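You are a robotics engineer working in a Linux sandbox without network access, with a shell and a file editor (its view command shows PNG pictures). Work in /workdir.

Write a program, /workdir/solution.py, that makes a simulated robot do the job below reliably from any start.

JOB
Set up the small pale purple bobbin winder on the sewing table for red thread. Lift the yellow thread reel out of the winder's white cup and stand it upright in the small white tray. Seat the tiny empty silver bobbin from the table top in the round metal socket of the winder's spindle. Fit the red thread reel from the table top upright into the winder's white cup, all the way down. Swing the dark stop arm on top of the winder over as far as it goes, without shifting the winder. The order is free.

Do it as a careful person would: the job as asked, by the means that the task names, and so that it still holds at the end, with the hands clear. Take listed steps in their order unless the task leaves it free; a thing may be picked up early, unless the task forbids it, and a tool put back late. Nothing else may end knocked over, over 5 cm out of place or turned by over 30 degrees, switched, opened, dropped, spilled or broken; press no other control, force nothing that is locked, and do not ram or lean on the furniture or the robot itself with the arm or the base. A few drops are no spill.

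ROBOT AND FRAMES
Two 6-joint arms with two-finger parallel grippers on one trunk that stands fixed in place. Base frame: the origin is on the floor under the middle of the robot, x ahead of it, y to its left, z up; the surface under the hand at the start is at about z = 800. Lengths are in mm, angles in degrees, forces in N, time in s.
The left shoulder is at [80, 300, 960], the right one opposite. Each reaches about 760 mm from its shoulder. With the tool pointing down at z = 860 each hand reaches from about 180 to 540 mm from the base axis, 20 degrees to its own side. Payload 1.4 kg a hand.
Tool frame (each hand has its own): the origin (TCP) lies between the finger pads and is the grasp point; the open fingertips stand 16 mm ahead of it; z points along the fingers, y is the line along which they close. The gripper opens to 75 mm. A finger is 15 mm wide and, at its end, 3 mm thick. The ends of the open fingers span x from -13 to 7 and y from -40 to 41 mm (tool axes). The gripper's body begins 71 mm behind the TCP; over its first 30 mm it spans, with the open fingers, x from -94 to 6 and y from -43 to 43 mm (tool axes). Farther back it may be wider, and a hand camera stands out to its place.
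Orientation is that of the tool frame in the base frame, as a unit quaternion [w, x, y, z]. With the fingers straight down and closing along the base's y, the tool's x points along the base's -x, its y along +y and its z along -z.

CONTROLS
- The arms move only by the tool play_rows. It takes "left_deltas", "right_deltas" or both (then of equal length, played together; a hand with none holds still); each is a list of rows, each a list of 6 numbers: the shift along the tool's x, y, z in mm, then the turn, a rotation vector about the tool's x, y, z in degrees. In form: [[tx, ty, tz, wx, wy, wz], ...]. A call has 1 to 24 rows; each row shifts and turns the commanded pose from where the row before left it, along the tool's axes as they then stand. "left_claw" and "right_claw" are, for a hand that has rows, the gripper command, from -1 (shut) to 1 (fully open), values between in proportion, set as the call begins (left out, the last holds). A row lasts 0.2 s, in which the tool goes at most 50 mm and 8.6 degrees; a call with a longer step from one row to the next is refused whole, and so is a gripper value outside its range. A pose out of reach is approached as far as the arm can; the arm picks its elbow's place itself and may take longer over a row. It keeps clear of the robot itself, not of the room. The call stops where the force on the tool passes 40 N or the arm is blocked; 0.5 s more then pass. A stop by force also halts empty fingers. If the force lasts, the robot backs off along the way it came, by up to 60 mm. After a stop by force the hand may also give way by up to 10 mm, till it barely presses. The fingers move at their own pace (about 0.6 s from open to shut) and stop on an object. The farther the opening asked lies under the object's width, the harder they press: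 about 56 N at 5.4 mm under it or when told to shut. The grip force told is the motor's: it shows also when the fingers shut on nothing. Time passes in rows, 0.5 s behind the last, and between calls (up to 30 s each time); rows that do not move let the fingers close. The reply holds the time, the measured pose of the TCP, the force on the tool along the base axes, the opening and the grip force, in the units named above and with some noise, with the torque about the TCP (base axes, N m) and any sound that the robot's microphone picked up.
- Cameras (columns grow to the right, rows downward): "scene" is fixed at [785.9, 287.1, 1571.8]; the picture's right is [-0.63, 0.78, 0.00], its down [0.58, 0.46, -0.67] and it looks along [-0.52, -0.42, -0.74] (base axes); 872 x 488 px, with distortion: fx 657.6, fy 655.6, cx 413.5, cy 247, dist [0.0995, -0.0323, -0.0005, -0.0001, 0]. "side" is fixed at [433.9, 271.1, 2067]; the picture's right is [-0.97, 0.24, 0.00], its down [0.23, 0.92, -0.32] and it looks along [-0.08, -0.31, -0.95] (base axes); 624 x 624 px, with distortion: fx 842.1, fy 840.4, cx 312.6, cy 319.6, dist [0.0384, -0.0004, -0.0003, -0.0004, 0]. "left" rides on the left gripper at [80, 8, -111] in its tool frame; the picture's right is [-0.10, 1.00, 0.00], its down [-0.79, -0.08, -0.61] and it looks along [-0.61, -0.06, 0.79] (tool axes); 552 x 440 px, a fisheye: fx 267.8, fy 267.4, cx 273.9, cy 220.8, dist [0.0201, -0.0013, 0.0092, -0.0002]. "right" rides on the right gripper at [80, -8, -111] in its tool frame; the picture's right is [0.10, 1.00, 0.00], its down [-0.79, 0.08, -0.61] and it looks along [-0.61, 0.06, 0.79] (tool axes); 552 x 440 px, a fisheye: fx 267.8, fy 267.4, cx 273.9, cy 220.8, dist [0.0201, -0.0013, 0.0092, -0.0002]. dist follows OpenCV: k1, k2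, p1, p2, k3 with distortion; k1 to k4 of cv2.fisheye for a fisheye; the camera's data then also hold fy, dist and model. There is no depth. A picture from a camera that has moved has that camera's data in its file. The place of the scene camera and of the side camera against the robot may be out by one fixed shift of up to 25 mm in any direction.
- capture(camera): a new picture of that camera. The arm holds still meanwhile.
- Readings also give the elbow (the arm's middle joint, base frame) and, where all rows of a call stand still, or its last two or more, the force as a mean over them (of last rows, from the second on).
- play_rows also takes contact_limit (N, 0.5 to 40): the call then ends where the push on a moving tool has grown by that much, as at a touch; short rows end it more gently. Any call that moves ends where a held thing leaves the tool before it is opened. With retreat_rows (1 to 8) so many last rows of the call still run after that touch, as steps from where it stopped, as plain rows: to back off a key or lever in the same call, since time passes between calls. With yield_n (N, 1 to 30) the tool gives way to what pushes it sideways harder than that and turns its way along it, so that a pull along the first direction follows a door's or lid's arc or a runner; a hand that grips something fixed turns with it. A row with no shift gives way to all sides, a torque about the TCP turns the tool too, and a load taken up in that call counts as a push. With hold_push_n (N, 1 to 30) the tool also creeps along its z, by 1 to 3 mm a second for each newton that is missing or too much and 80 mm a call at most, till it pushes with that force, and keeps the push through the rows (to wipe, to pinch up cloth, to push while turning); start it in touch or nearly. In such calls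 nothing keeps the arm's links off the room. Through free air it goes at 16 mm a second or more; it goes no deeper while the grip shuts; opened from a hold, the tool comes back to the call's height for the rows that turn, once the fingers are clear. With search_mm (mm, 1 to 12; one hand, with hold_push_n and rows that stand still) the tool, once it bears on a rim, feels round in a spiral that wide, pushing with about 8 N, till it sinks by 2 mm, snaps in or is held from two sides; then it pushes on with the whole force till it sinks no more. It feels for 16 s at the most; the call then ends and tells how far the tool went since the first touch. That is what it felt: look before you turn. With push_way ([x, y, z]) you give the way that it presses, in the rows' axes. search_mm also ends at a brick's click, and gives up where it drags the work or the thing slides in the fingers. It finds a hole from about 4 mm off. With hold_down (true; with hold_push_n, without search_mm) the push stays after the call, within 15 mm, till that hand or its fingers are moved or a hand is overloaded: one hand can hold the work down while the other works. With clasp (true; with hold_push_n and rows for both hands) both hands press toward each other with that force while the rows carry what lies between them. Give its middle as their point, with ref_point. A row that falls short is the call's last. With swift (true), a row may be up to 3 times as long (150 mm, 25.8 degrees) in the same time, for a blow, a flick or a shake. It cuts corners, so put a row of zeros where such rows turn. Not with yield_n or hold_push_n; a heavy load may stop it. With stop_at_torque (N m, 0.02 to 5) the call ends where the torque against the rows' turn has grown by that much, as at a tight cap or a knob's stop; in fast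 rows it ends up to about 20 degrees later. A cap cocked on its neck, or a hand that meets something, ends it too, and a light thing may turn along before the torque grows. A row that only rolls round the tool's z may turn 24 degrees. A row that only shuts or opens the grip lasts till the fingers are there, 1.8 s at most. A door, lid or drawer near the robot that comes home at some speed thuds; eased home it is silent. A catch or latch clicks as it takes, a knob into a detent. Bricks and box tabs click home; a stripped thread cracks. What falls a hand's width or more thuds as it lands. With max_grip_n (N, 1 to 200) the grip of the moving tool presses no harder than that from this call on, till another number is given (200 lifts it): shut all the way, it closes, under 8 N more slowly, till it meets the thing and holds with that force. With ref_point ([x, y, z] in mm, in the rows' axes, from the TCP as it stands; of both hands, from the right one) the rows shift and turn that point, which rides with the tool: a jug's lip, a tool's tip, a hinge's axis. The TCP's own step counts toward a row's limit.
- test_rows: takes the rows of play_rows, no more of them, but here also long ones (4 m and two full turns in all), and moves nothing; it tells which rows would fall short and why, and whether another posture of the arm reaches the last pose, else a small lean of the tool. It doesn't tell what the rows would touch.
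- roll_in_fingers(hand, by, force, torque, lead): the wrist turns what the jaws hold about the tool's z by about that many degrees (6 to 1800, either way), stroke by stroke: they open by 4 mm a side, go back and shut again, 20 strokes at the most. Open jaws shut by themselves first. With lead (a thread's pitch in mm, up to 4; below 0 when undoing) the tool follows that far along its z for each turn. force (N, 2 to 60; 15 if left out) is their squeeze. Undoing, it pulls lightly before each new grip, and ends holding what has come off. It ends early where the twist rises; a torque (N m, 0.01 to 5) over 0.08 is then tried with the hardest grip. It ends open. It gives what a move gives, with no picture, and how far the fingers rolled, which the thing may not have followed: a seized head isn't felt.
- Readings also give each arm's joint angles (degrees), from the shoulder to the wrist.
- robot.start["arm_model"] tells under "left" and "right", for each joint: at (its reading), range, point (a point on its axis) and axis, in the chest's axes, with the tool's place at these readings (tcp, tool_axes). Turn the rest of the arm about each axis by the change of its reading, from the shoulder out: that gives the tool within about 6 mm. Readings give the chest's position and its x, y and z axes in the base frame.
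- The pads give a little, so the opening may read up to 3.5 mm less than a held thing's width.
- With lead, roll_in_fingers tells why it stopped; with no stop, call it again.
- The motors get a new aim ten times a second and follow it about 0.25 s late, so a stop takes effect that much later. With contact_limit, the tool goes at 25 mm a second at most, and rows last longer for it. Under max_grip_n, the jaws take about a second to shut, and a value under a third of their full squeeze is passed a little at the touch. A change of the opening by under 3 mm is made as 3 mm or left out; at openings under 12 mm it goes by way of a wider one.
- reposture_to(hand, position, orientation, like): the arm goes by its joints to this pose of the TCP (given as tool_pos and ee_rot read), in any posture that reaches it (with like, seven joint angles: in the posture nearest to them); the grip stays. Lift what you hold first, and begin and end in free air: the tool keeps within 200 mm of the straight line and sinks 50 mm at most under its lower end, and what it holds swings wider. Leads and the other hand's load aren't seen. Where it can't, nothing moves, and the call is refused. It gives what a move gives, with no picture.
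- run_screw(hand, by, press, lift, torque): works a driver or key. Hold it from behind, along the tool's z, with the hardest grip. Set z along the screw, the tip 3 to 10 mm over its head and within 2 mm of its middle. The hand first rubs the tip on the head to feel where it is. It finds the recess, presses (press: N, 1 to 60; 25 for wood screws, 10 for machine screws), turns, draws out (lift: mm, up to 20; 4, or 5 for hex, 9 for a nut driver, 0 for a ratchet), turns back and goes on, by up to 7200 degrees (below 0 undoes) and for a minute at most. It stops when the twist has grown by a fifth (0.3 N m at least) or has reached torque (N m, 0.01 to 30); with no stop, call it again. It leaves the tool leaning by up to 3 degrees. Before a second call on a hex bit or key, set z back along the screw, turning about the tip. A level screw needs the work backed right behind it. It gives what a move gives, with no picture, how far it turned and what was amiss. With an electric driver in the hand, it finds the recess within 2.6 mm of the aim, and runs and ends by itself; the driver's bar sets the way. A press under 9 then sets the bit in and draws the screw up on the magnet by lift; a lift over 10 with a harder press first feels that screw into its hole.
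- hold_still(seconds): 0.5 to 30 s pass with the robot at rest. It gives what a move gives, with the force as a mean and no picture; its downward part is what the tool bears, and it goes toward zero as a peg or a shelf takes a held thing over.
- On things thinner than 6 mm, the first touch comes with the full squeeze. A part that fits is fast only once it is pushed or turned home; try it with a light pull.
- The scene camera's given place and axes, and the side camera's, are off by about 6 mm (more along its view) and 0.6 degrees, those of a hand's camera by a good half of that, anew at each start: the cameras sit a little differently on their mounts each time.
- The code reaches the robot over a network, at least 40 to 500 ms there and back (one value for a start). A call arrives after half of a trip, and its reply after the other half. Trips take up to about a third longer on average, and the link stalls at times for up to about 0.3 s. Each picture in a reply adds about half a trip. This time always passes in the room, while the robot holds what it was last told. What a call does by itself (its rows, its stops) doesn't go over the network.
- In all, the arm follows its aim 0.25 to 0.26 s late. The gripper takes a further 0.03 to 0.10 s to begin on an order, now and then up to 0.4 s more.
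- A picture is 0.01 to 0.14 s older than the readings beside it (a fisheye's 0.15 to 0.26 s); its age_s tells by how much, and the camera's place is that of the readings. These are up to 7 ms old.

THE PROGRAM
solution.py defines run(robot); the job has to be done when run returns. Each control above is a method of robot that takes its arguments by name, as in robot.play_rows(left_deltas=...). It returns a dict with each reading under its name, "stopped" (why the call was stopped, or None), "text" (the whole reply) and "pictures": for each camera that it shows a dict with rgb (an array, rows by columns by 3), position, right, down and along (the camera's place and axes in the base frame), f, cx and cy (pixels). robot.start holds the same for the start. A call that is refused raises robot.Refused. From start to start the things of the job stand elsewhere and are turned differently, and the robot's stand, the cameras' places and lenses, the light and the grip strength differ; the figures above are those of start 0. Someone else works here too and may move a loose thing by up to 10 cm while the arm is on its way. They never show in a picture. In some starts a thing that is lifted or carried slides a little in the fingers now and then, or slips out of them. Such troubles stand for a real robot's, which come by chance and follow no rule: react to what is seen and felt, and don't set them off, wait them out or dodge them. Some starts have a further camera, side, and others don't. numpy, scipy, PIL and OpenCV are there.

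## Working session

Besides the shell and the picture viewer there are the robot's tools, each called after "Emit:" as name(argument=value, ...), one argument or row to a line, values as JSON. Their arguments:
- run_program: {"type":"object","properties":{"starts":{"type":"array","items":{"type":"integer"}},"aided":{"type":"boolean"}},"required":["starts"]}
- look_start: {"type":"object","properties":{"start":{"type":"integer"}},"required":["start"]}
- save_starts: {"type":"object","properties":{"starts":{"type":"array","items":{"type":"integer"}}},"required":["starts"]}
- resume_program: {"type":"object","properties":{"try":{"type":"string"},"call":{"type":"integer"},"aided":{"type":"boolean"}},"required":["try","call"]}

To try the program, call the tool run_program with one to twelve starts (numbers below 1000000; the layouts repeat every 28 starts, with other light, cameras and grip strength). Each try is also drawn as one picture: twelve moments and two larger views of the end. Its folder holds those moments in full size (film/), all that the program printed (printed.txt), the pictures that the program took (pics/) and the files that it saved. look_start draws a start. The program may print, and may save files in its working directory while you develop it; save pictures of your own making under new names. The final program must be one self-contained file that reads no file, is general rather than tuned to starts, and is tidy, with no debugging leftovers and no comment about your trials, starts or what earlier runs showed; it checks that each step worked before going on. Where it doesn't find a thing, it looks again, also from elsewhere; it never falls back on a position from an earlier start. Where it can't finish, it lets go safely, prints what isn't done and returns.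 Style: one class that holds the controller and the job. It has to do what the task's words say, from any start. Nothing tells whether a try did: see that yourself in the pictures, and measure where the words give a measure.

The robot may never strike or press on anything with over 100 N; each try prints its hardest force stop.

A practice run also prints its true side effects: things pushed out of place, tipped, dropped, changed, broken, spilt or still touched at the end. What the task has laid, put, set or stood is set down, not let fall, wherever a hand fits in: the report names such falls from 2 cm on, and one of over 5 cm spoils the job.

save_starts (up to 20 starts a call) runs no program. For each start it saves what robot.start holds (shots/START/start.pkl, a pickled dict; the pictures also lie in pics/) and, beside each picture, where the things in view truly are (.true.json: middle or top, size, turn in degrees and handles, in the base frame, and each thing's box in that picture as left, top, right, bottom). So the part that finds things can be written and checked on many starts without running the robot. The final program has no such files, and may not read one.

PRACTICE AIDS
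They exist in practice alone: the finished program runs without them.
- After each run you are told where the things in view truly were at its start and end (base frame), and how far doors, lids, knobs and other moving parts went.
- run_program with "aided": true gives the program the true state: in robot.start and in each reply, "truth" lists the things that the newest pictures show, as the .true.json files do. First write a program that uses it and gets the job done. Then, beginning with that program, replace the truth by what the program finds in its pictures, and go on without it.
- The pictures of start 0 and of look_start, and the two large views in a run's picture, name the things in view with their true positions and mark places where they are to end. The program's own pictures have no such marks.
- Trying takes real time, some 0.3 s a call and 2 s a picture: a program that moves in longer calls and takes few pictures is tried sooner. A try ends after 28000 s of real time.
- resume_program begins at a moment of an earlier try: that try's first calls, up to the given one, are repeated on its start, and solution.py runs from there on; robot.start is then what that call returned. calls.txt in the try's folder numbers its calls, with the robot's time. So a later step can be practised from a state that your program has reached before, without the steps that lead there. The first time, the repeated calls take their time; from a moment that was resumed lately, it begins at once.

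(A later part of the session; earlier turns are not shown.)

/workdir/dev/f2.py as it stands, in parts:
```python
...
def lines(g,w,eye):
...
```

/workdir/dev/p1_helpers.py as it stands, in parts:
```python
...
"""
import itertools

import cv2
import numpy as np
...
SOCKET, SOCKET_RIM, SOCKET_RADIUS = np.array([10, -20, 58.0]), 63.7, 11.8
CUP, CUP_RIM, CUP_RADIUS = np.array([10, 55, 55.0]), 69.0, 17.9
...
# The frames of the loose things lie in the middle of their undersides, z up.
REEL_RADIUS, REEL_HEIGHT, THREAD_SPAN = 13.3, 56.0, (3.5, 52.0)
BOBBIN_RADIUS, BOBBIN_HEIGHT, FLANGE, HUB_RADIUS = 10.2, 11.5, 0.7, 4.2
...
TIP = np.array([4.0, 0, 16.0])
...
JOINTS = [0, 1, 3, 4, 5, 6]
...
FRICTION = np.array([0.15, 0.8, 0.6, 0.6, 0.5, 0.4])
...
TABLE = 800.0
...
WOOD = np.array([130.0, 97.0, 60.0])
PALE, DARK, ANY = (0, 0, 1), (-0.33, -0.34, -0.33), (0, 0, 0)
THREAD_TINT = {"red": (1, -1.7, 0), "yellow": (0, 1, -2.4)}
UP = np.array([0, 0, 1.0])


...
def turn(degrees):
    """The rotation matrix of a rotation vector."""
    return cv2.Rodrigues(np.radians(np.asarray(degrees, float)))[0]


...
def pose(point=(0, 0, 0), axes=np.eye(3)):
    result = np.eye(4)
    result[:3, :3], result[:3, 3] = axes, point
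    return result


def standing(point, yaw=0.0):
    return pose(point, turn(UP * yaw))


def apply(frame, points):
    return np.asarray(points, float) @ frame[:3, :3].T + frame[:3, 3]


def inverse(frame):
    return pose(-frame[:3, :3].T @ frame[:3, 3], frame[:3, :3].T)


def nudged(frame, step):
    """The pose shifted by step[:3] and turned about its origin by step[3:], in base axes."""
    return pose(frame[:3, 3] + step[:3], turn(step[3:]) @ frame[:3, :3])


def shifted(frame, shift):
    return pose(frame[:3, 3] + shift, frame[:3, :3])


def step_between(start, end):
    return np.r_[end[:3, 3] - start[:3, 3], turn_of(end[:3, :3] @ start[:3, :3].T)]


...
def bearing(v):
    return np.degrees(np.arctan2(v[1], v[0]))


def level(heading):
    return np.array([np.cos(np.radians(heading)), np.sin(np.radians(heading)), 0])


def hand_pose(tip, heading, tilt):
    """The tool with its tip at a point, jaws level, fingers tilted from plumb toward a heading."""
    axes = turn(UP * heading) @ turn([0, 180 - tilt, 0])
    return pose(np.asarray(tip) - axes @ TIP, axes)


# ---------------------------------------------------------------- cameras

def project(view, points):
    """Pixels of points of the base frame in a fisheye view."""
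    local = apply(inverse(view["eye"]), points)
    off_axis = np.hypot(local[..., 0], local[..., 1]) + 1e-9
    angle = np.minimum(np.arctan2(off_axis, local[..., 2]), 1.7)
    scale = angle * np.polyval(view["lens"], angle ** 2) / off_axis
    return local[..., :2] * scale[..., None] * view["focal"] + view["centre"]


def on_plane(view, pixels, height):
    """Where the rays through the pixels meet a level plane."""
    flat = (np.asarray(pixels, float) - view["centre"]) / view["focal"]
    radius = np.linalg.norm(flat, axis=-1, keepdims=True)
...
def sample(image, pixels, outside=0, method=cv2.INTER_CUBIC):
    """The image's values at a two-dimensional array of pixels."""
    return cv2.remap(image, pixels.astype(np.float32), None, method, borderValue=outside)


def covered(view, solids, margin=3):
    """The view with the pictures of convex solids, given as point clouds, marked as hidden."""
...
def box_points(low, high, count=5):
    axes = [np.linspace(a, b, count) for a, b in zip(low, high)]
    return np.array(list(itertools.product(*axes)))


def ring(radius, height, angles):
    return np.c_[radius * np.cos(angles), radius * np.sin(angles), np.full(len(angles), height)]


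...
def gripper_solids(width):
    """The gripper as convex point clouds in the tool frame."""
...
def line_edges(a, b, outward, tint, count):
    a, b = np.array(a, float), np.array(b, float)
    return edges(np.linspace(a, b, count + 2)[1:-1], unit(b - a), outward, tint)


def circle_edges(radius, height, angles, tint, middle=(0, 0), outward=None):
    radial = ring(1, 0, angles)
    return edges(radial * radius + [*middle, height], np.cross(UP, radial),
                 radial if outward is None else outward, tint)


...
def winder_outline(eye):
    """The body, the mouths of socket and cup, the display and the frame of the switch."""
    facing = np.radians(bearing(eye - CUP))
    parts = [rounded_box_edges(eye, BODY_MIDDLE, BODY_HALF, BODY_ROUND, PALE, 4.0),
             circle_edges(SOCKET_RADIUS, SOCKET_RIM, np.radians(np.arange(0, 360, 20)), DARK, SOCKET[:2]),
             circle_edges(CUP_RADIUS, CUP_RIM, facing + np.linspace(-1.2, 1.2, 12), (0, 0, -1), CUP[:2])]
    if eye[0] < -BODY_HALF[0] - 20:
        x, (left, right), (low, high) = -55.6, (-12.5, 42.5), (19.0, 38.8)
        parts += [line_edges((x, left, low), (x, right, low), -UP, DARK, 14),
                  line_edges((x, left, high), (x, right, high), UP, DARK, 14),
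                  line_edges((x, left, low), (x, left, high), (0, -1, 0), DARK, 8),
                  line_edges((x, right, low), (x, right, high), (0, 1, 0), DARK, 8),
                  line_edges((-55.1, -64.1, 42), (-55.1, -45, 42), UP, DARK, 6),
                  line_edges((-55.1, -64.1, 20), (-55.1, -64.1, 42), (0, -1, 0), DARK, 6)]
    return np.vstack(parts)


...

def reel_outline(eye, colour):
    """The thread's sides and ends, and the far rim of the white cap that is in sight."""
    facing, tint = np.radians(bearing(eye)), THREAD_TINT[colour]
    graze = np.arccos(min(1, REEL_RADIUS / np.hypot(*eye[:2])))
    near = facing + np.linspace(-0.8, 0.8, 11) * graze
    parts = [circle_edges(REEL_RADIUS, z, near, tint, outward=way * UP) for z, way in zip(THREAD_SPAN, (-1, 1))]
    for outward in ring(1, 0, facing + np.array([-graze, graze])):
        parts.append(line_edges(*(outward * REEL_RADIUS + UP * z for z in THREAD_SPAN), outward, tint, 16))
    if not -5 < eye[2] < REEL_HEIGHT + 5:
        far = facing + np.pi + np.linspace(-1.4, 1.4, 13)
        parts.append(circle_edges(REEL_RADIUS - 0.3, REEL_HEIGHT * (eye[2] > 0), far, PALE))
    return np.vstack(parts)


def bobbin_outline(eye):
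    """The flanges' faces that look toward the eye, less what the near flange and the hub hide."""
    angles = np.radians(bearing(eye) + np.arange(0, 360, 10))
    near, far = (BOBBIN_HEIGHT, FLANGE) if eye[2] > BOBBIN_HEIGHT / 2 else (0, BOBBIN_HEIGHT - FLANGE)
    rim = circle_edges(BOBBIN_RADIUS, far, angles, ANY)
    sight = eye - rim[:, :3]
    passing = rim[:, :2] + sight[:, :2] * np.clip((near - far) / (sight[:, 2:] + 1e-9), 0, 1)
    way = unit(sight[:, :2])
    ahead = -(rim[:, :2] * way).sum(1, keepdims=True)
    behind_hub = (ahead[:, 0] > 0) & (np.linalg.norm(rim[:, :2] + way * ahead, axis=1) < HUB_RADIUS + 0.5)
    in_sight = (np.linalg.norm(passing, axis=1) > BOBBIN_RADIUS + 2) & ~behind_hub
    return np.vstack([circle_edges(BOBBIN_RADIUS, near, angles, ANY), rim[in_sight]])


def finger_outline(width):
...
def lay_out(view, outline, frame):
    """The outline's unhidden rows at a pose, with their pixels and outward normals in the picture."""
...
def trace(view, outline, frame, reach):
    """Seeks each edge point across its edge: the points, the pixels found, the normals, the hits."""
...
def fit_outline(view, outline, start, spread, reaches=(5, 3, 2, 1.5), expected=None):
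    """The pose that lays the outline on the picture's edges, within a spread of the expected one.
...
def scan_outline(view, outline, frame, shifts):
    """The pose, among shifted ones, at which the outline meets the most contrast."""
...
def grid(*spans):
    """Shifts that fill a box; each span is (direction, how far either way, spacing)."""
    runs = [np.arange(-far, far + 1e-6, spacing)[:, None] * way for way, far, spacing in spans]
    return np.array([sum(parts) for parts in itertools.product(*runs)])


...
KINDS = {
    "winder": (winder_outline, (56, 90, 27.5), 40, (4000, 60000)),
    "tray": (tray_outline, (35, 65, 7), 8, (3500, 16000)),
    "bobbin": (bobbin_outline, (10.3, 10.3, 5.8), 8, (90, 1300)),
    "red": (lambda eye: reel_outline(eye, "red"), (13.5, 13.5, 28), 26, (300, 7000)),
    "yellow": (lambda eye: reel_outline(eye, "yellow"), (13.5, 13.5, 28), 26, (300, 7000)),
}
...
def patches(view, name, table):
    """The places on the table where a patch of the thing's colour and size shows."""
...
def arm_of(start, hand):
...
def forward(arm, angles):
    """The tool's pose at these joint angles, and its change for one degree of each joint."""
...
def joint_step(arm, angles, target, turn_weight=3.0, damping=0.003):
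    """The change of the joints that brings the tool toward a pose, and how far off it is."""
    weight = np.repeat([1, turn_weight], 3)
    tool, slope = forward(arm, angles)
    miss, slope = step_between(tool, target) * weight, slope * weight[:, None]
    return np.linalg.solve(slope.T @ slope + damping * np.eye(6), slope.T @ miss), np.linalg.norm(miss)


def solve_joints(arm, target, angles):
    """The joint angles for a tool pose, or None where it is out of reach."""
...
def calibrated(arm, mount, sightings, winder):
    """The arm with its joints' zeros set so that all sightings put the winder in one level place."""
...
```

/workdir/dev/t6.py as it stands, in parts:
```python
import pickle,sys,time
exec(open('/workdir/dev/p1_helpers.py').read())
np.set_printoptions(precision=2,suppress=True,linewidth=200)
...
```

View /workdir/dev/m.png

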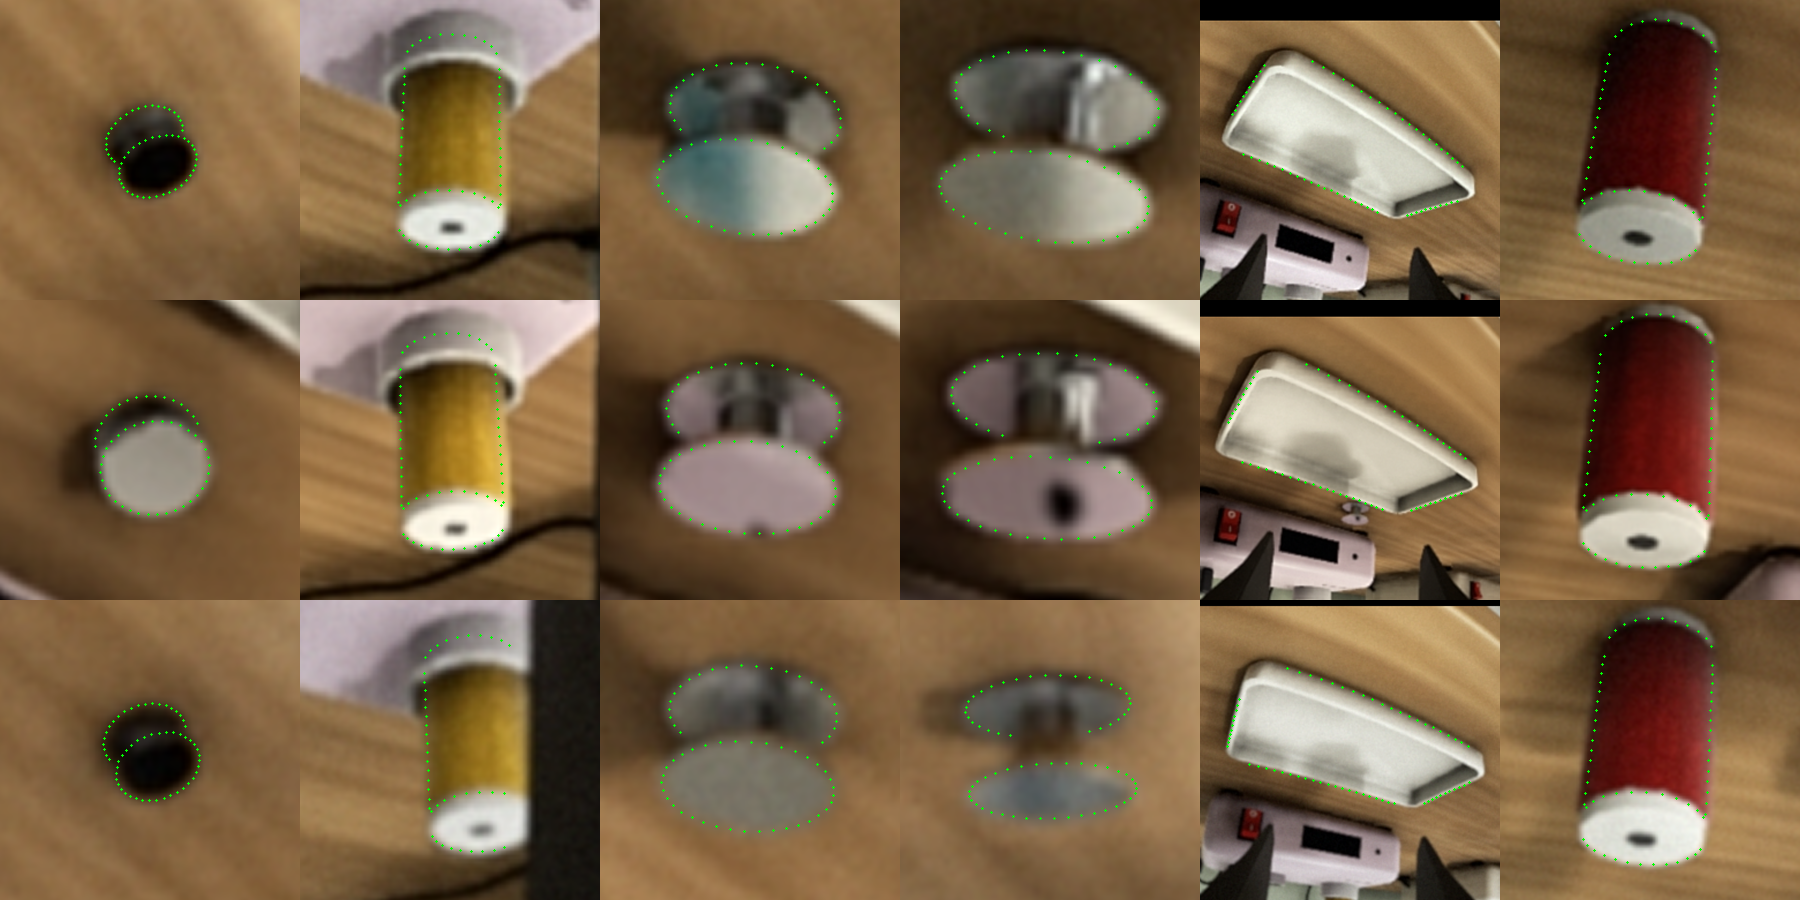

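```bash
cd /workdir/dev; python - <<'EOF'
s=open('p1_helpers.py').read()
a=s.index('def reel_outline'); b=s.index('def bobbin_outline')
s=s[:a]+'''def reel_outline(eye, colour):
    """The thread's sides and ends, and the rims of the white caps."""
    facing, tint = np.radians(bearing(eye)), THREAD_TINT[colour]
    graze = np.arccos(min(1, THREAD_RADIUS / np.hypot(*eye[:2])))
    near, far = facing + np.linspace(-0.8, 0.8, 11) * graze, facing + np.pi + np.linspace(-1.6, 1.6, 17)
    parts = [line_edges(*(outward * THREAD_RADIUS + UP * z for z in THREAD_SPAN), outward, tint, 12)
             for outward in ring(1, 0, facing + np.array([-graze, graze]))]
    for end, thread_end, outward in zip((0, REEL_HEIGHT), THREAD_SPAN, (-UP, UP)):
        parts.append(circle_edges(REEL_RADIUS, thread_end, near, (0, 0, -1), outward=outward))
        if (eye[2] - end) * outward[2] > 8:
            parts.append(circle_edges(REEL_RADIUS, end, far, PALE))
        else:
            parts.append(circle_edges(REEL_RADIUS, end, near, PALE, outward=outward))
    return np.vstack(parts)


'''+s[b:]
s=s.replace("REEL_RADIUS, REEL_HEIGHT, THREAD_SPAN = 13.3, 56.0, (3.5, 52.0)","REEL_RADIUS, REEL_HEIGHT, THREAD_RADIUS, THREAD_SPAN = 13.3, 56.0, 12.6, (3.5, 52.5)")
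open('p1_helpers.py','w').write(s)
EOF
cat > t7.py <<'EOF'
import pickle,sys,time
exec(open('/workdir/dev/p1_helpers.py').read())
np.set_printoptions(precision=2,suppress=True,linewidth=200)
OUT=pickle.load(open('V.pkl','rb')); X,Y=np.eye(3)[:2]
for d in OUT:
    V=d['V']
    for nm,key,z in(('red','red',800),('yellow','yellow',855)):
        if key not in d['tr']: continue
        T=d['G']@standing([*d['tr'][key]['centre'][:2],z]); o=KINDS[nm][0]
        if len(lay_out(V,o,T)[0])<74: continue
        F=scan_outline(V,o,T,grid((X,6,1),(Y,6,1)))
        F,s,n=fit_outline(V,o,F,(10,10,.5,.1,.1,.01))
        dist=np.linalg.norm(T[:3,3]-V['eye'][:3,3])
        if dist>300 and nm=='red' or dist>330: continue
        P,fd,nr,hit=trace(V,o,F,2.5); m=((fd-project(V,apply(F,P)))*nr).sum(1)*dist/268
        m[~hit]=np.nan
        g=np.split(m,[12,24,35,46,57])
        print(d['run'],d['i'],nm,int(dist),step_between(T,F)[:3],round(s,2),'side,side,lowthread,bottom,highthread,top',np.array([np.nanmedian(x) for x in g]),'topends',np.nanmean(g[-1][[0,1,2,-1,-2,-3]]).round(2),[int(np.isfinite(x).sum()) for x in g])
EOF
python t7.py 2>/dev/null| sort -k3,3 -s
```

```text
0 4 red 294 [-0.5  -0.07 -0.47] 0.69 side,side,lowthread,bottom,highthread,top [ 1.96  1.02 -0.87 -0.29 -0.03 -0.17] topends -0.26 [11, 11, 9, 11, 11, 17]
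0 41 red 239 [ 2.47 -1.73 -0.53] 0.65 side,side,lowthread,bottom,highthread,top [ 0.85 -1.84 -0.51 -0.38 -0.2  -0.14] topends -0.16 [11, 9, 10, 8, 11, 17]
0 42 red 190 [ 2.93  0.12 -0.9 ] 0.59 side,side,lowthread,bottom,highthread,top [ 1.32 -1.76 -0.12 -0.18 -0.49  0.01] topends -0.03 [10, 6, 9, 9, 11, 17]
5 0 red 293 [-1.92 -4.06 -0.07] 0.53 side,side,lowthread,bottom,highthread,top [ 0.35  1.52 -0.52 -0.07  1.59 -0.08] topends -0.39 [9, 12, 8, 4, 11, 17]
5 1 red 296 [-0.41 -1.35 -0.26] 0.57 side,side,lowthread,bottom,highthread,top [ 0.06  0.48  1.02 -0.69  0.36 -0.29] topends -0.28 [8, 10, 2, 10, 11, 17]
5 4 red 256 [-0.36 -0.08 -0.5 ] 0.64 side,side,lowthread,bottom,highthread,top [ 0.53  0.88 -0.8  -0.03  0.18 -0.3 ] topends -0.26 [10, 11, 4, 11, 11, 17]
5 41 red 236 [-0.51 -1.88 -0.76] 0.66 side,side,lowthread,bottom,highthread,top [ 0.63  0.95 -0.55 -0.41 -0.16 -0.14] topends -0.25 [11, 9, 9, 8, 11, 17]
5 42 red 186 [-0.24  0.02 -1.22] 0.61 side,side,lowthread,bottom,highthread,top [ 1.27 -0.03 -0.13 -0.11 -0.42 -0.05] topends -0.12 [12, 6, 10, 10, 11, 17]
8 41 red 237 [ 2.73  0.49 -0.76] 0.68 side,side,lowthread,bottom,highthread,top [ 0.31 -0.05 -0.46 -0.09 -0.2  -0.09] topends -0.2 [11, 10, 10, 9, 11, 17]
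8 42 red 188 [ 3.    0.9  -0.67] 0.74 side,side,lowthread,bottom,highthread,top [ 0.95 -0.02 -0.09 -0.15 -0.52  0.  ] topends -0.09 [12, 11, 11, 9, 11, 17]
0 4 yellow 328 [-1.12 -1.18  0.01] 0.55 side,side,lowthread,bottom,highthread,top [ 0.04  1.55   nan -0.    0.27 -0.04] topends -0.3 [10, 10, 0, 4, 11, 17]
0 34 yellow 318 [-2.75  3.26  0.08] 0.51 side,side,lowthread,bottom,highthread,top [ 1.74  1.79   nan -0.71 -0.19  0.09] topends -0.18 [10, 10, 0, 10, 11, 17]
5 3 yellow 328 [ 0.49  2.08 -0.07] 0.53 side,side,lowthread,bottom,highthread,top [ 0.61  1.09 -2.19 -1.13  0.07 -0.13] topends -0.24 [11, 10, 2, 5, 11, 17]
5 4 yellow 327 [-0.95 -1.78  0.14] 0.54 side,side,lowthread,bottom,highthread,top [0.22 1.77  nan 0.15 0.1  0.01] topends -0.22 [11, 10, 0, 4, 11, 17]
5 34 yellow 306 [0.87 2.57 0.91] 0.61 side,side,lowthread,bottom,highthread,top [ 0.21  1.17   nan  0.21 -0.08  0.34] topends 0.13 [11, 11, 0, 6, 11, 17]
8 34 yellow 312 [-5.36  2.63  0.09] 0.45 side,side,lowthread,bottom,highthread,top [ 1.33  1.68   nan -2.45 -0.18  0.01] topends -0.34 [10, 10, 0, 9, 11, 17]
8 41 yellow 284 [ 1.52  0.05 -0.09] 0.57 side,side,lowthread,bottom,highthread,top [ 0.1   1.29   nan -0.78 -0.33  0.07] topends -0.22 [11, 10, 0, 7, 11, 17]
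```

```bash
cd /workdir/dev; sed -i 's/THREAD_SPAN = 13.3, 56.0, 12.6,/THREAD_SPAN = 13.3, 56.0, 13.3,/; s/for z in THREAD_SPAN), outward, tint, 12)/for z in THREAD_SPAN), outward, ANY, 12)/' p1_helpers.py; python t7.py 2>/dev/null| sort -k3,3 -s | sed 's/side,side.*top \[/[/'; python -c "
import json,glob
t=json.load(open(glob.glob('/workdir/shots/0/pics/*right.true.json')[0]))
print([x for x in t['things'] if 'reel' in x['name']][:2])"
```

```text
0 4 red 294 [-0.34 -0.   -0.56] 0.77 [ 0.16  0.16 -0.82 -0.28 -0.13 -0.18] topends -0.24 [10, 10, 9, 11, 11, 17]
0 41 red 239 [ 2.42 -2.24 -0.41] 0.61 [-0.15  1.21 -0.35 -0.23 -0.29 -0.02] topends -0.2 [12, 9, 10, 7, 11, 17]
0 42 red 190 [ 2.18 -0.75 -0.43] 0.49 [-0.32  0.91 -0.21 -0.18 -0.55 -0.03] topends -0.15 [12, 12, 9, 8, 11, 17]
5 0 red 293 [-2.08 -3.55 -0.19] 0.58 [ 0.74 -0.04  0.14 -0.06  1.25 -0.2 ] topends -0.39 [12, 12, 7, 3, 11, 17]
5 1 red 296 [-0.18 -0.89 -0.27] 0.58 [ 0.67 -0.39  1.27 -0.67  0.4  -0.42] topends -0.31 [12, 12, 3, 10, 11, 17]
5 4 red 256 [-0.3  -0.06 -0.54] 0.59 [ 1.12  0.97 -0.78 -0.05  0.17 -0.27] topends -0.25 [12, 12, 4, 11, 11, 17]
5 41 red 236 [-0.37 -2.13 -0.8 ] 0.78 [ 0.17  0.87 -0.46 -0.32 -0.31 -0.18] topends -0.26 [12, 12, 9, 8, 10, 17]
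5 42 red 186 [-0.28 -0.1  -1.22] 0.77 [ 0.06  1.64 -0.14 -0.13 -0.36 -0.06] topends -0.1 [12, 12, 10, 10, 11, 17]
8 41 red 237 [ 2.67  0.22 -0.74] 0.65 [ 1.39  1.39 -0.57 -0.17 -0.29 -0.17] topends -0.18 [12, 12, 10, 9, 11, 17]
8 42 red 188 [ 3.04  0.82 -0.68] 0.7 [ 0.45  1.65 -0.09 -0.05 -0.54 -0.02] topends -0.07 [12, 12, 11, 9, 11, 17]
0 4 yellow 328 [-1.28 -1.23  0.07] 0.5 [ 1.34  1.12   nan -0.04  0.25 -0.05] topends -0.31 [12, 11, 0, 4, 11, 17]
0 34 yellow 318 [-2.92  2.93  0.15] 0.62 [ 1.71  0.71   nan -0.28 -0.28  0.11] topends -0.19 [11, 12, 0, 9, 11, 17]
5 3 yellow 328 [ 0.43  2.02 -0.02] 0.5 [ 1.44  0.69 -2.22 -1.15  0.04 -0.13] topends -0.24 [11, 10, 2, 5, 11, 17]
5 4 yellow 327 [-1.08 -1.99  0.24] 0.45 [1.34 1.15  nan 0.09 0.08 0.  ] topends -0.22 [11, 12, 0, 4, 9, 17]
5 34 yellow 306 [0.87 2.82 0.89] 0.47 [ 1.36  1.61   nan  0.4  -0.1   0.32] topends 0.13 [12, 11, 0, 5, 11, 17]
8 34 yellow 312 [-5.    2.23  0.  ] 0.55 [ 0.96  0.32   nan -1.57 -0.15  0.07] topends -0.35 [10, 12, 0, 8, 11, 17]
8 41 yellow 284 [ 1.08  0.47 -0.08] 0.51 [ 0.89  2.22   nan -0.73 -0.48  0.17] topends -0.24 [11, 9, 0, 7, 11, 17]
[{'name': 'thread reel', 'centre': [590.0, -35.0, 883.0], 'size': [27.0, 27.0, 56.0], 'yaw': 90.0, 'tilt': 0, 'foot_top_z': [855.0, 911.0], 'box': [415, 337, 456, 381]}, {'name': 'thread reel', 'centre': [495.0, -304.0, 828.0], 'size': [27.0, 27.0, 56.0], 'yaw': -20.0, 'tilt': 0, 'foot_top_z': [800.0, 856.0], 'box': [229, 228, 265, 291]}]
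```

```bash
cd /workdir/dev; cat > t8.py <<'EOF'
import pickle,sys,time
exec(open('/workdir/dev/p1_helpers.py').read())
OUT=pickle.load(open('V.pkl','rb')); X,Y=np.eye(3)[:2]
ims=[]
for d in OUT:
    if d['i']!=42: continue
    V=d['V']; T=d['G']@standing([*d['tr']['red']['centre'][:2],800]); o=KINDS['red'][0]
    F=scan_outline(V,o,T,grid((X,6,1),(Y,6,1))); F,s,n=fit_outline(V,o,F,(10,10,.5,.1,.1,.01))
    P,fd,nr,hit=trace(V,o,F,3); px=project(V,apply(F,P)); c=px.mean(0); k=7
    A=np.array([[k,0,250-k*c[0]],[0,k,370-k*c[1]]]); im=cv2.warpAffine(np.clip(255*(V['rgb'][...,::-1]/255)**.7,0,255).astype(np.uint8),A,(500,720),flags=cv2.INTER_CUBIC)
    for p,q,h in zip(px,fd,hit):
        cv2.circle(im,tuple(np.round((p*k+A[:,2])).astype(int).tolist()),1,(0,255,0),-1)
        if h: cv2.circle(im,tuple(np.round((q*k+A[:,2])).astype(int).tolist()),1,(255,255,0),-1)
    ims.append(im)
cv2.imwrite('m.png',np.hstack(ims))
EOF
python t8.py
```

```text
(no output)
```

View /workdir/dev/m.png

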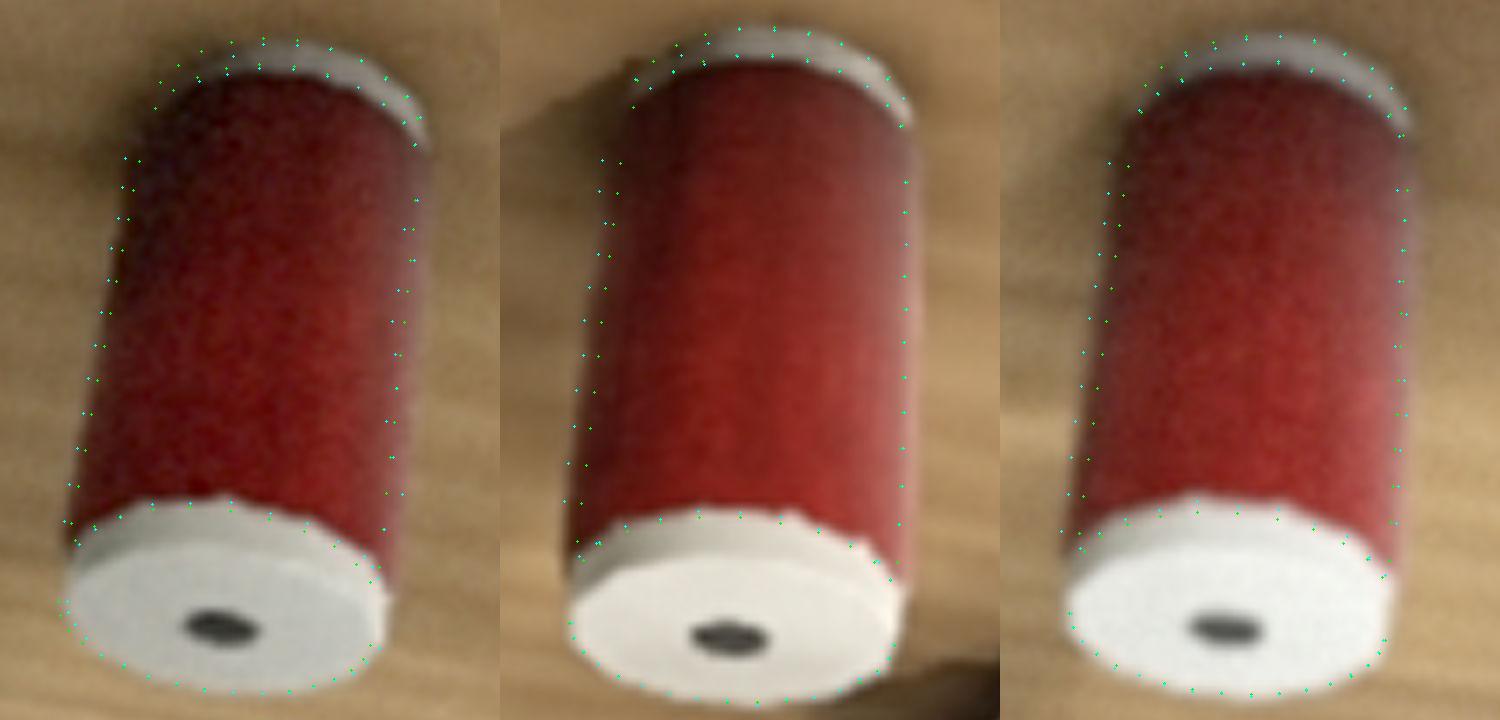

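```bash
cd /workdir/dev; python - <<'EOF'
s=open('p1_helpers.py').read()
s=s.replace("THREAD_SPAN = 13.3, 56.0, 13.3, (3.5, 52.5)","THREAD_SPAN = 13.2, 56.0, 14.3, (3.7, 52.2)")
s=s.replace('''def reel_outline(eye, colour):
    """The thread's sides and ends, and the rims of the white caps."""
    facing, tint = np.radians(bearing(eye)), THREAD_TINT[colour]
''','''def reel_outline(eye):
    """The thread's sides and ends, and the rims of the white caps."""
    facing = np.radians(bearing(eye))
''')
s=s.replace('''PALE, DARK, ANY = (0, 0, 1), (-0.33, -0.34, -0.33), (0, 0, 0)
THREAD_TINT = {"red": (1, -1.7, 0), "yellow": (0, 1, -2.4)}
UP = np.array([0, 0, 1.0])
''','''PALE, DEEP, DARK, ANY = (0, 0, 1), (0, 0, -1), (-0.33, -0.34, -0.33), (0, 0, 0)
AHEAD, LEFT, UP = np.eye(3)
''')
s=s.replace("near, (0, 0, -1), outward","near, DEEP, outward").replace("12), (0, 0, -1), CUP","12), DEEP, CUP")
s=s.replace('(lambda eye: reel_outline(eye, "red"),','(reel_outline,').replace('(lambda eye: reel_outline(eye, "yellow"),','(reel_outline,')
s=s.replace("import itertools\n","import itertools\nfrom types import SimpleNamespace\n")
s=s.replace('''# ---------------------------------------------------------------- cameras
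''','''# ---------------------------------------------------------------- cameras

def eye_of(picture):
    axes = np.c_[picture["right"], picture["down"], picture["along"]]
    return pose(picture["position"], Rotation.from_matrix(axes).as_matrix())


def view_of(picture, eye, gain):
    rgb = (picture["rgb"] * gain).astype(np.float32)
    return {"eye": eye, "lens": np.r_[picture["dist"][::-1], 1], "focal": np.array([picture["f"], picture["fy"]]),
            "centre": np.array([picture["cx"], picture["cy"]]), "rgb": rgb, "light": (rgb / 255) ** 1.8,
            "hidden": np.zeros(rgb.shape[:2], np.uint8)}

''')
open('p1_helpers.py','w').write(s)
EOF
cat > p2_job.py <<'EOF'


# ---------------------------------------------------------------- the job

# Places to look from: reach and heading from the shoulder, height over the table, tilt.
LOOKOUTS = [(300, 0, 160, 15), (380, 15, 185, 15), (420, 27, 185, 15), (440, 42, 185, 15), (480, 22, 140, 38),
            (300, 40, 160, 15), (520, 48, 150, 30), (480, -8, 150, 25), (260, -25, 160, 15)]
CARRYING_HEIGHT = 135.0
# For each thing that is carried: its width, the tip's height over its underside, the opening that
# goes round it, and the heights from which the hand comes down on it.
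GRIPS = {"bobbin": (20.5, 5.0, 36.0, (60, 18)), "yellow": (27.0, 30.0, 52.0, (42,)), "red": (27.0, 30.0, 52.0, (45,))}


class Job:
    def __init__(self, robot):
        self.robot, self.reading = robot, robot.start
        self.hands = {side: self.new_hand(side) for side in ("right", "left")}
        self.hand = self.hands["right"]
        self.places = {}
        self.held = self.grip = None

    def new_hand(self, side):
        """All that is known of an arm: as told by the robot, and as it proves to be."""
        arm = arm_of(self.reading, side)
        mount = inverse(self.told_pose(side)) @ eye_of(self.reading["pictures"][side])
        return SimpleNamespace(side=side, told=arm, arm=arm, mount=mount, gain=None, aim=arm["rest"],
                               trail=np.c_[np.zeros(6), FRICTION], doubt=np.tile(np.diag([0.3, 0.05]), (6, 1, 1)))

    # ------------------------------------------------------------ readings

    def told_pose(self, side):
        w, x, y, z = self.reading[side + "_ee_rot"]
        return pose(self.reading[side + "_tool_pos"], Rotation.from_quat([x, y, z, w]).as_matrix())

    def angles(self):
        rounded = np.array(self.reading[self.hand.side + "_joint angles"])[JOINTS]
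        return rounded + joint_step(self.hand.told, rounded, self.told_pose(self.hand.side), damping=0.05)[0]

    def tool(self):
        return forward(self.hand.arm, self.angles())[0]

    def width(self):
        return self.reading[self.hand.side + "_width"]

    # ------------------------------------------------------------ moving

    def play(self, aims, rest=1, **options):
        """Leads the arm's aim through these joint angles and waits some rows. False if stopped."""
        hand, rows = self.hand, []
        frame = forward(hand.told, hand.aim)[0]
        for hand.aim in aims:
            step = step_between(frame, forward(hand.told, hand.aim)[0])
            count = int(max(np.linalg.norm(step[:3]) / 48, np.linalg.norm(step[3:]) / 8.4)) + 1
            for _ in range(count):
                rows.append((step.reshape(2, 3) @ frame[:3, :3] / count).ravel().tolist())
                frame = nudged(frame, step / count)
        rows += [[0.0] * 6] * rest
        for first in range(0, len(rows), 24):
            self.reading = self.robot.play_rows(**{hand.side + "_deltas": rows[first:first + 24]}, **options)
            if self.reading["stopped"]:
                hand.aim = self.angles() + hand.trail[:, 0]
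                hand.doubt[:, 0, 0] += 0.3
                return False
        return True

    def follow(self, path, learn=True):
        """Moves through joint angles, aiming beyond each by as much as friction holds it back."""
        hand, path = self.hand, np.vstack([self.angles(), path])
        steps = np.diff(path, axis=0)
        ways = np.sign(steps) * (np.abs(steps) > 0.015)
        aims = path[1:] + hand.trail[:, 0] + ways * hand.trail[:, 1]
        if not self.play([aims[0] - steps[0], *aims]):
            return False
        if learn:
            self.learn_trail(ways[-1], np.abs(steps).sum(0).max())
        return True

    def learn_trail(self, ways, distance):
        """Updates each joint's sag and friction from how far it stands behind its aim (Kalman filter)."""
        hand = self.hand
        hand.doubt += np.diag([0.002, 0.0005]) * (1 + distance)
        for joint, behind in enumerate(hand.aim - self.angles()):
            if ways[joint]:
                parts, doubt = np.array([1, ways[joint]]), hand.doubt[joint]
                gain = doubt @ parts / (parts @ doubt @ parts + 0.001)
                hand.trail[joint] += gain * (behind - parts @ hand.trail[joint])
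                hand.doubt[joint] -= np.outer(gain, parts @ doubt)

    def glide(self, *targets, pace=30.0, learn=True):
        """Moves in straight lines through tool poses, so many mm a row."""
        path, frame = [self.angles()], self.tool()
        for target in targets:
            step = step_between(frame, target)
            count = int(max(np.linalg.norm(step[:3]) / pace, np.linalg.norm(step[3:]) / 5)) + 1
            for share in np.linspace(0, 1, count + 1)[1:]:
                angles = solve_joints(self.hand.arm, nudged(frame, share * step), path[-1])
                if angles is not None:
                    path.append(angles)
            if angles is None:
                return False
            frame = target
        return self.follow(path[1:], learn)

    def settle(self, target, within=1.0, pace=8.0):
        """Brings the tool to a pose, correcting till it is there; its place counts before its turn."""
        for _ in range(10):
            miss = step_between(self.tool(), target)
            if np.linalg.norm(miss[:3]) < within and np.linalg.norm(miss[3:]) < 1.5:
                return True
            if np.linalg.norm(miss[:3]) > 4:
                moved = self.glide(target, pace=pace)
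            else:
                moved = self.follow([self.angles() + joint_step(self.hand.arm, self.angles(), target, 0.8, 1.0)[0]])
            if not moved:
                return False
        return np.linalg.norm(step_between(self.tool(), target)[:3]) < 2.5 * within

    def outward(self, point):
        """The heading from the shoulder to a point."""
        return bearing(point - self.hand.arm["points"][0])

    def can_reach(self, target):
        seed = np.array([self.outward(target[:3, 3]), 40, 70, 40, 90, 0])
        return solve_joints(self.hand.arm, target, seed) is not None

    def overhead(self, frame):
        """The pose above this one at carrying height, drawn back as far as the arm's reach demands."""
        tip = apply(frame, TIP)
        high = shifted(frame, UP * max(0, TABLE + CARRYING_HEIGHT - tip[2]))
        drawn_back = (shifted(high, -back * level(self.outward(tip))) for back in range(0, 200, 10))
        return next((target for target in drawn_back if self.can_reach(target)), frame)

    def travel(self, target):
        """Goes to a pose over the top of all that stands on the table."""
        return self.glide(self.overhead(self.tool()), self.overhead(target), target)

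    def go_to_lookout(self, reach, heading, height, tilt):
        shoulder = self.hand.arm["points"][0]
        heading *= -np.sign(shoulder[1])
        return self.travel(hand_pose([*shoulder[:2], TABLE + height] + reach * level(heading), heading, tilt))

    def set_jaws(self, opening):
        self.play([], rest=4, **{self.hand.side + "_claw": float(np.clip(opening / 38 - 1, -1, 1))})

    # ------------------------------------------------------------ seeing

    def picture(self):
        self.play([], rest=1)
        return self.robot.capture(camera=self.hand.side)["pictures"][self.hand.side]

    def look(self):
        picture, tool = self.picture(), self.tool()
        view = view_of(picture, tool @ self.hand.mount, self.hand.gain)
        return covered(view, [apply(tool, solid) for solid in gripper_solids(self.width())])

    def adjust_camera(self):
        """Balances the colours on the table, and finds the camera's true place from the fingers."""
        hand, picture = self.hand, self.picture()
        view = view_of(picture, self.tool() @ hand.mount, 1.0)
        below = apply(self.tool(), TIP) * [1, 1, 0] + box_points((0, -90, TABLE), (120, 90, TABLE), 12)
        hand.gain = WOOD / np.median(sample(view["rgb"], project(view, below)[None])[0], axis=0)
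        view, rows = view_of(picture, hand.mount, hand.gain), finger_outline(self.width())
        start = scan_outline(view, lambda eye: rows, np.eye(4), grid((AHEAD, 8, 1), (LEFT, 8, 1), (UP, 8, 2)))
        fingers, share, _ = fit_outline(view, lambda eye: rows, start, (5, 5, 5, 0.4, 0.4, 0.4), expected=np.eye(4))
        if share > 0.6:
            hand.mount = inverse(fingers) @ hand.mount
        return share > 0.6

    def spot_winder(self, view):
        """The winder's pose, sought in the whole picture without trusting the camera's place."""
        shifts = grid((AHEAD, 32, 4), (LEFT, 32, 4), (UP, 16, 8))
        for point, yaw in itertools.product(patches(view, "winder", TABLE), sorted(range(-180, 180, 10), key=abs)):
            start = scan_outline(view, winder_outline, standing(point, yaw), shifts)
            frame, share, count = fit_outline(view, winder_outline, start, (20, 20, 20, 5, 5, 10), (10, 8, 5, 3, 2, 1.5))
            if share > 0.75 and count > 120:
                return frame
        return None

    def calibrate(self):
        """Learns the arm's true joint zeros from views of the winder. False if it is not seen."""
        sightings = []
        for lookout in LOOKOUTS[1:]:
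            self.go_to_lookout(*lookout)
            if self.hand.gain is None and not self.adjust_camera():
                self.hand.gain = None
                continue
            view = self.look()
            frame = self.spot_winder(view)
            if frame is not None:
                sightings.append((self.angles(), inverse(view["eye"]) @ frame))
            if len(sightings) == 4:
                guess = standing([*frame[:2, 3], TABLE], bearing(frame[:3, 0]))
                self.hand.arm, self.places["winder"] = calibrated(self.hand.told, self.hand.mount, sightings, guess)
                return True
        return False
EOF
cat > shim.py <<'EOF'


import pickle, time
np.set_printoptions(precision=2, suppress=True, linewidth=200)
class Spy:
    def __init__(s, robot):
        s.r = robot; s.start = robot.start; s.Refused = robot.Refused; s.job = None; s.calls = []; s.n = 0
    def __getattr__(s, k):
        f = getattr(s.r, k)
        def g(**kw):
            r = f(**kw); s.n += 1
            if k == 'play_rows' and r['stopped']: s.job.say('STOPPED', r['stopped'], force=True)
            s.last = r
            return r
        return g
class Dev(Job):
    def __init__(s, robot):
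        spy = Spy(robot); spy.job = s; s.log = []; s.moves = []; s.lines = []; s.truth = None
        super().__init__(spy)
    def say(s, *a, force=False):
        line = ' '.join(str(np.round(x, 2)) if isinstance(x, (float, np.floating)) else str(x) for x in a)
        s.lines.append(f"[{s.robot.n} v{len(s.log) - 1} t{s.reading['t']:.0f}] " + line)
        if force: print(s.lines[-1])
    def picture(s):
        p = super().picture(); s.truth = s.robot.last.get('truth')
        s.log.append(dict(p=dict(p), side=s.hand.side, q=s.angles(), tool=s.tool(), mount=s.hand.mount, gain=s.hand.gain, width=s.width(), truth=s.truth,
                          places=dict(s.places), held=s.held, grip=s.grip, n=s.robot.n, force=s.reading[s.hand.side + '_force']))
        return p
    def follow(s, path, learn=True):
        q0 = s.angles(); tr = s.hand.trail.copy(); a0 = s.hand.aim
        ok = super().follow(path, learn)
        s.moves.append(dict(q0=q0, path=np.array(path), q=s.angles(), aim=s.hand.aim, aim0=a0, trail=tr, learn=learn, side=s.hand.side, force=s.reading[s.hand.side + '_force'], n=s.robot.n))
        return ok
    def settle(s, target, *a, **k):
        n = len(s.moves); ok = super().settle(target, *a, **k)
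        s.say('settle', len(s.moves) - n, step_between(target, s.tool()), ok)
        return ok
    def save(s):
        pickle.dump(dict(log=s.log, moves=s.moves, hands={k: vars(h) for k, h in s.hands.items()}), open('log.pkl', 'wb'))
        open('say.txt', 'w').write('\n'.join(s.lines) + '\n')
EOF
cat > x1.py <<'EOF'
def run(robot):
    j = Dev(robot)
    try:
        print(j.calibrate(), j.hand.told['rest'] - j.hand.arm['rest'], j.places['winder'][:3, 3])
        W = j.places['winder']; p = apply(W, SOCKET); h = j.outward(p)
        j.travel(hand_pose(p + UP * 60, h, 38)); j.set_jaws(20); j.look()
        rng = np.random.default_rng(1)
        for k in range(6):
            for rise in (50, 35, 29):
                j.settle(hand_pose(p + UP * rise + rng.normal(size=3) * 1.0, h, 38), 0.5)
        j.look()
        for lo in LOOKOUTS[:1] + LOOKOUTS[5:]:
            print(j.go_to_lookout(*lo), end=' '); j.look()
    finally:
        j.save()
EOF
cat p1_helpers.py p2_job.py shim.py x1.py > ../solution.py; python -c "import sys; sys.path.insert(0,'..'); import solution"
```

```text
(no output)
```

Emit:
run_program(
  starts=[1,14],
  aided=true,
)

```text
start 1: the program ran to its end; ended at 222 s after 175 calls; force stops 0; side effects: none; picture: runs/007_start1/film.png
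truly, at the start (base frame, mm): thread reel middle [590.0, -35.0, 883.0], turned 90.0 degrees; bobbin tray top [420.0, -110.0, 803.0], turned 90.0 degrees; empty bobbin middle [562.0, 32.0, 806.0], turned -93.0 degrees; winder spindle top [590.0, -110.0, 858.0], turned -90.0 degrees; thread reel middle [580.0, -342.0, 828.0], turned 19.0 degrees; winder reel cup top [590.0, -35.0, 855.0], turned -90.0 degrees; bobbin winder stop arm middle [580.0, -153.0, 867.0], turned to 0.0 degrees (shut 0.0, open 25.0); sewing machine power switch middle [535.0, 190.0, 832.0], turned to -0.0 degrees (shut 0.0, open 24.0); wound bobbin middle [575.0, 350.0, 866.0], turned 90.0 degrees; bobbin winder power switch middle [520.0, -145.0, 829.0], turned to -0.0 degrees (shut 0.0, open 24.0); bobbin tray middle [420.0, -110.0, 807.0], turned 90.0 degrees; sewing machine stitch dial middle [590.0, 210.0, 940.0], turned to -60.0 degrees (shut -60.0, open 60.0); sewing machine middle [642.0, 378.0, 953.0], turned -90.0 degrees; sewing machine speed dial middle [590.0, 205.0, 1040.0], turned to -60.0 degrees (shut -60.0, open 60.0); bobbin winder spindle middle [590.0, -110.0, 858.0], turned to -0.0 degrees (shut 0.0, open 360.0); sewing machine start key middle [598.0, 480.0, 975.0], slid to -0.0 (shut 0.0, open 3.0)
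truly, at the end (base frame, mm): thread reel middle [590.0, -35.0, 883.0], turned 90.0 degrees; bobbin tray top [420.0, -110.0, 803.0], turned 90.0 degrees; empty bobbin middle [562.0, 32.0, 806.0], turned -93.0 degrees; winder spindle top [590.0, -110.0, 858.0], turned -90.0 degrees; thread reel middle [580.0, -342.0, 828.0], turned 19.0 degrees; winder reel cup top [590.0, -35.0, 855.0], turned -90.0 degrees; bobbin winder stop arm middle [580.0, -153.0, 867.0], turned to 0.0 degrees (shut 0.0, open 25.0); sewing machine power switch middle [535.0, 190.0, 832.0], turned to -0.0 degrees (shut 0.0, open 24.0); sewing machine stitch dial middle [590.0, 210.0, 940.0], turned to -60.0 degrees (shut -60.0, open 60.0); sewing machine middle [642.0, 378.0, 953.0], turned -90.0 degrees; sewing machine speed dial middle [590.0, 205.0, 1040.0], turned to -60.0 degrees (shut -60.0, open 60.0); sewing machine start key middle [598.0, 480.0, 975.0], slid to -0.0 (shut 0.0, open 3.0); sewing machine needle bar middle [638.0, 480.0, 917.0], slid to -0.0 (shut 0.0, open 18.0); sewing machine handwheel middle [650.0, 135.0, 1030.0], turned to 0.0 degrees (shut 0.0, open 360.0); sewing machine presser foot middle [656.0, 520.0, 914.0], slid to 11.9 (shut 0.0, open 12.0); bobbin tray middle [420.0, -110.0, 807.0], turned 90.0 degrees
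truly, parts that move: bobbin winder stop arm turns from 0 (shut) to 25 (open) degrees: 0 at the start, 0 to 0 on the way, 0 at the end; sewing machine power switch turns from 0 (shut) to 24 (open) degrees: -0 at the start, -0 to -0 on the way, -0 at the end; bobbin winder power switch turns from 0 (shut) to 24 (open) degrees: -0 at the start, -0 to -0 on the way, -0 at the end; sewing machine stitch dial turns from -60 (shut) to 60 (open) degrees: -60 at the start, -60 to -60 on the way, -60 at the end; sewing machine speed dial turns from -60 (shut) to 60 (open) degrees: -60 at the start, -60 to -60 on the way, -60 at the end; bobbin winder spindle turns from 0 (shut) to 360 (open) degrees: -0 at the start, -0 to -0 on the way, -0 at the end; sewing machine start key slides from 0 (shut) to 3 (open) mm: -0 at the start, -0 to -0 on the way, -0 at the end; sewing machine needle bar slides from 0 (shut) to 18 (open) mm: -0 at the start, -0 to -0 on the way, -0 at the end
True [-0.   -0.05  0.45 -0.53 -0.11 -0.3 ] [582.91 -87.96 800.  ]
True True True True [173 v10 t218] STOPPED stopped in row 13 (right hand): the arm was blocked; the commanded pose is now the measured one
False

start 14: the program ran to its end; ended at 206 s after 152 calls; force stops 0; side effects: none; picture: runs/007_start14/film.png
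truly, at the start (base frame, mm): thread reel middle [540.0, -35.0, 883.0], turned 90.0 degrees; bobbin tray top [370.0, -110.0, 803.0], turned 90.0 degrees; empty bobbin middle [336.0, 26.0, 806.0], turned -132.0 degrees; winder spindle top [540.0, -110.0, 858.0], turned -90.0 degrees; thread reel middle [310.0, -249.0, 828.0], turned 136.0 degrees; winder reel cup top [540.0, -35.0, 855.0], turned -90.0 degrees; bobbin winder stop arm middle [530.0, -153.0, 867.0], turned to 0.0 degrees (shut 0.0, open 25.0); wound bobbin middle [525.0, 350.0, 866.0], turned 90.0 degrees; sewing machine power switch middle [485.0, 190.0, 832.0], turned to -0.0 degrees (shut 0.0, open 24.0); bobbin winder power switch middle [470.0, -145.0, 829.0], turned to -0.0 degrees (shut 0.0, open 24.0); sewing machine stitch dial middle [540.0, 210.0, 940.0], turned to -60.0 degrees (shut -60.0, open 60.0); bobbin tray middle [370.0, -110.0, 807.0], turned 90.0 degrees; sewing machine middle [592.0, 378.0, 953.0], turned -90.0 degrees; sewing machine speed dial middle [540.0, 205.0, 1040.0], turned to -60.0 degrees (shut -60.0, open 60.0); bobbin winder spindle middle [540.0, -110.0, 858.0], turned to -0.0 degrees (shut 0.0, open 360.0); sewing machine start key middle [548.0, 480.0, 975.0], slid to -0.0 (shut 0.0, open 3.0)
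truly, at the end (base frame, mm): thread reel middle [540.0, -35.0, 883.0], turned 90.0 degrees; bobbin tray top [370.0, -110.0, 803.0], turned 90.0 degrees; empty bobbin middle [336.0, 26.0, 806.0], turned -132.0 degrees; winder spindle top [540.0, -110.0, 858.0], turned -90.0 degrees; thread reel middle [310.0, -249.0, 828.0], turned 136.0 degrees; winder reel cup top [540.0, -35.0, 855.0], turned -90.0 degrees; bobbin winder stop arm middle [530.0, -153.0, 867.0], turned to 0.0 degrees (shut 0.0, open 25.0); wound bobbin middle [525.0, 350.0, 866.0], turned 90.0 degrees; sewing machine power switch middle [485.0, 190.0, 832.0], turned to -0.0 degrees (shut 0.0, open 24.0); sewing machine stitch dial middle [540.0, 210.0, 940.0], turned to -60.0 degrees (shut -60.0, open 60.0); sewing machine middle [592.0, 378.0, 953.0], turned -90.0 degrees; sewing machine speed dial middle [540.0, 205.0, 1040.0], turned to -60.0 degrees (shut -60.0, open 60.0); sewing machine start key middle [548.0, 480.0, 975.0], slid to -0.0 (shut 0.0, open 3.0); sewing machine needle bar middle [588.0, 480.0, 917.0], slid to -0.0 (shut 0.0, open 18.0); sewing machine handwheel middle [600.0, 135.0, 1030.0], turned to 0.0 degrees (shut 0.0, open 360.0); sewing machine presser foot middle [606.0, 520.0, 914.0], slid to 11.9 (shut 0.0, open 12.0)
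truly, parts that move: bobbin winder stop arm turns from 0 (shut) to 25 (open) degrees: 0 at the start, 0 to 0 on the way, 0 at the end; sewing machine power switch turns from 0 (shut) to 24 (open) degrees: -0 at the start, -0 to -0 on the way, -0 at the end; bobbin winder power switch turns from 0 (shut) to 24 (open) degrees: -0 at the start, -0 to -0 on the way, -0 at the end; sewing machine stitch dial turns from -60 (shut) to 60 (open) degrees: -60 at the start, -60 to -60 on the way, -60 at the end; sewing machine speed dial turns from -60 (shut) to 60 (open) degrees: -60 at the start, -60 to -60 on the way, -60 at the end; bobbin winder spindle turns from 0 (shut) to 360 (open) degrees: -0 at the start, -0 to -0 on the way, -0 at the end; sewing machine start key slides from 0 (shut) to 3 (open) mm: -0 at the start, -0 to -0 on the way, -0 at the end; sewing machine needle bar slides from 0 (shut) to 18 (open) mm: -0 at the start, -0 to -0 on the way, -0 at the end
True [-0.   -0.19  0.28 -2.35  2.07 -2.1 ] [542.88 -97.43 800.  ]
True True True True [150 v10 t201] STOPPED stopped in row 12 (right hand): the arm was blocked; the commanded pose is now the measured one
False
```

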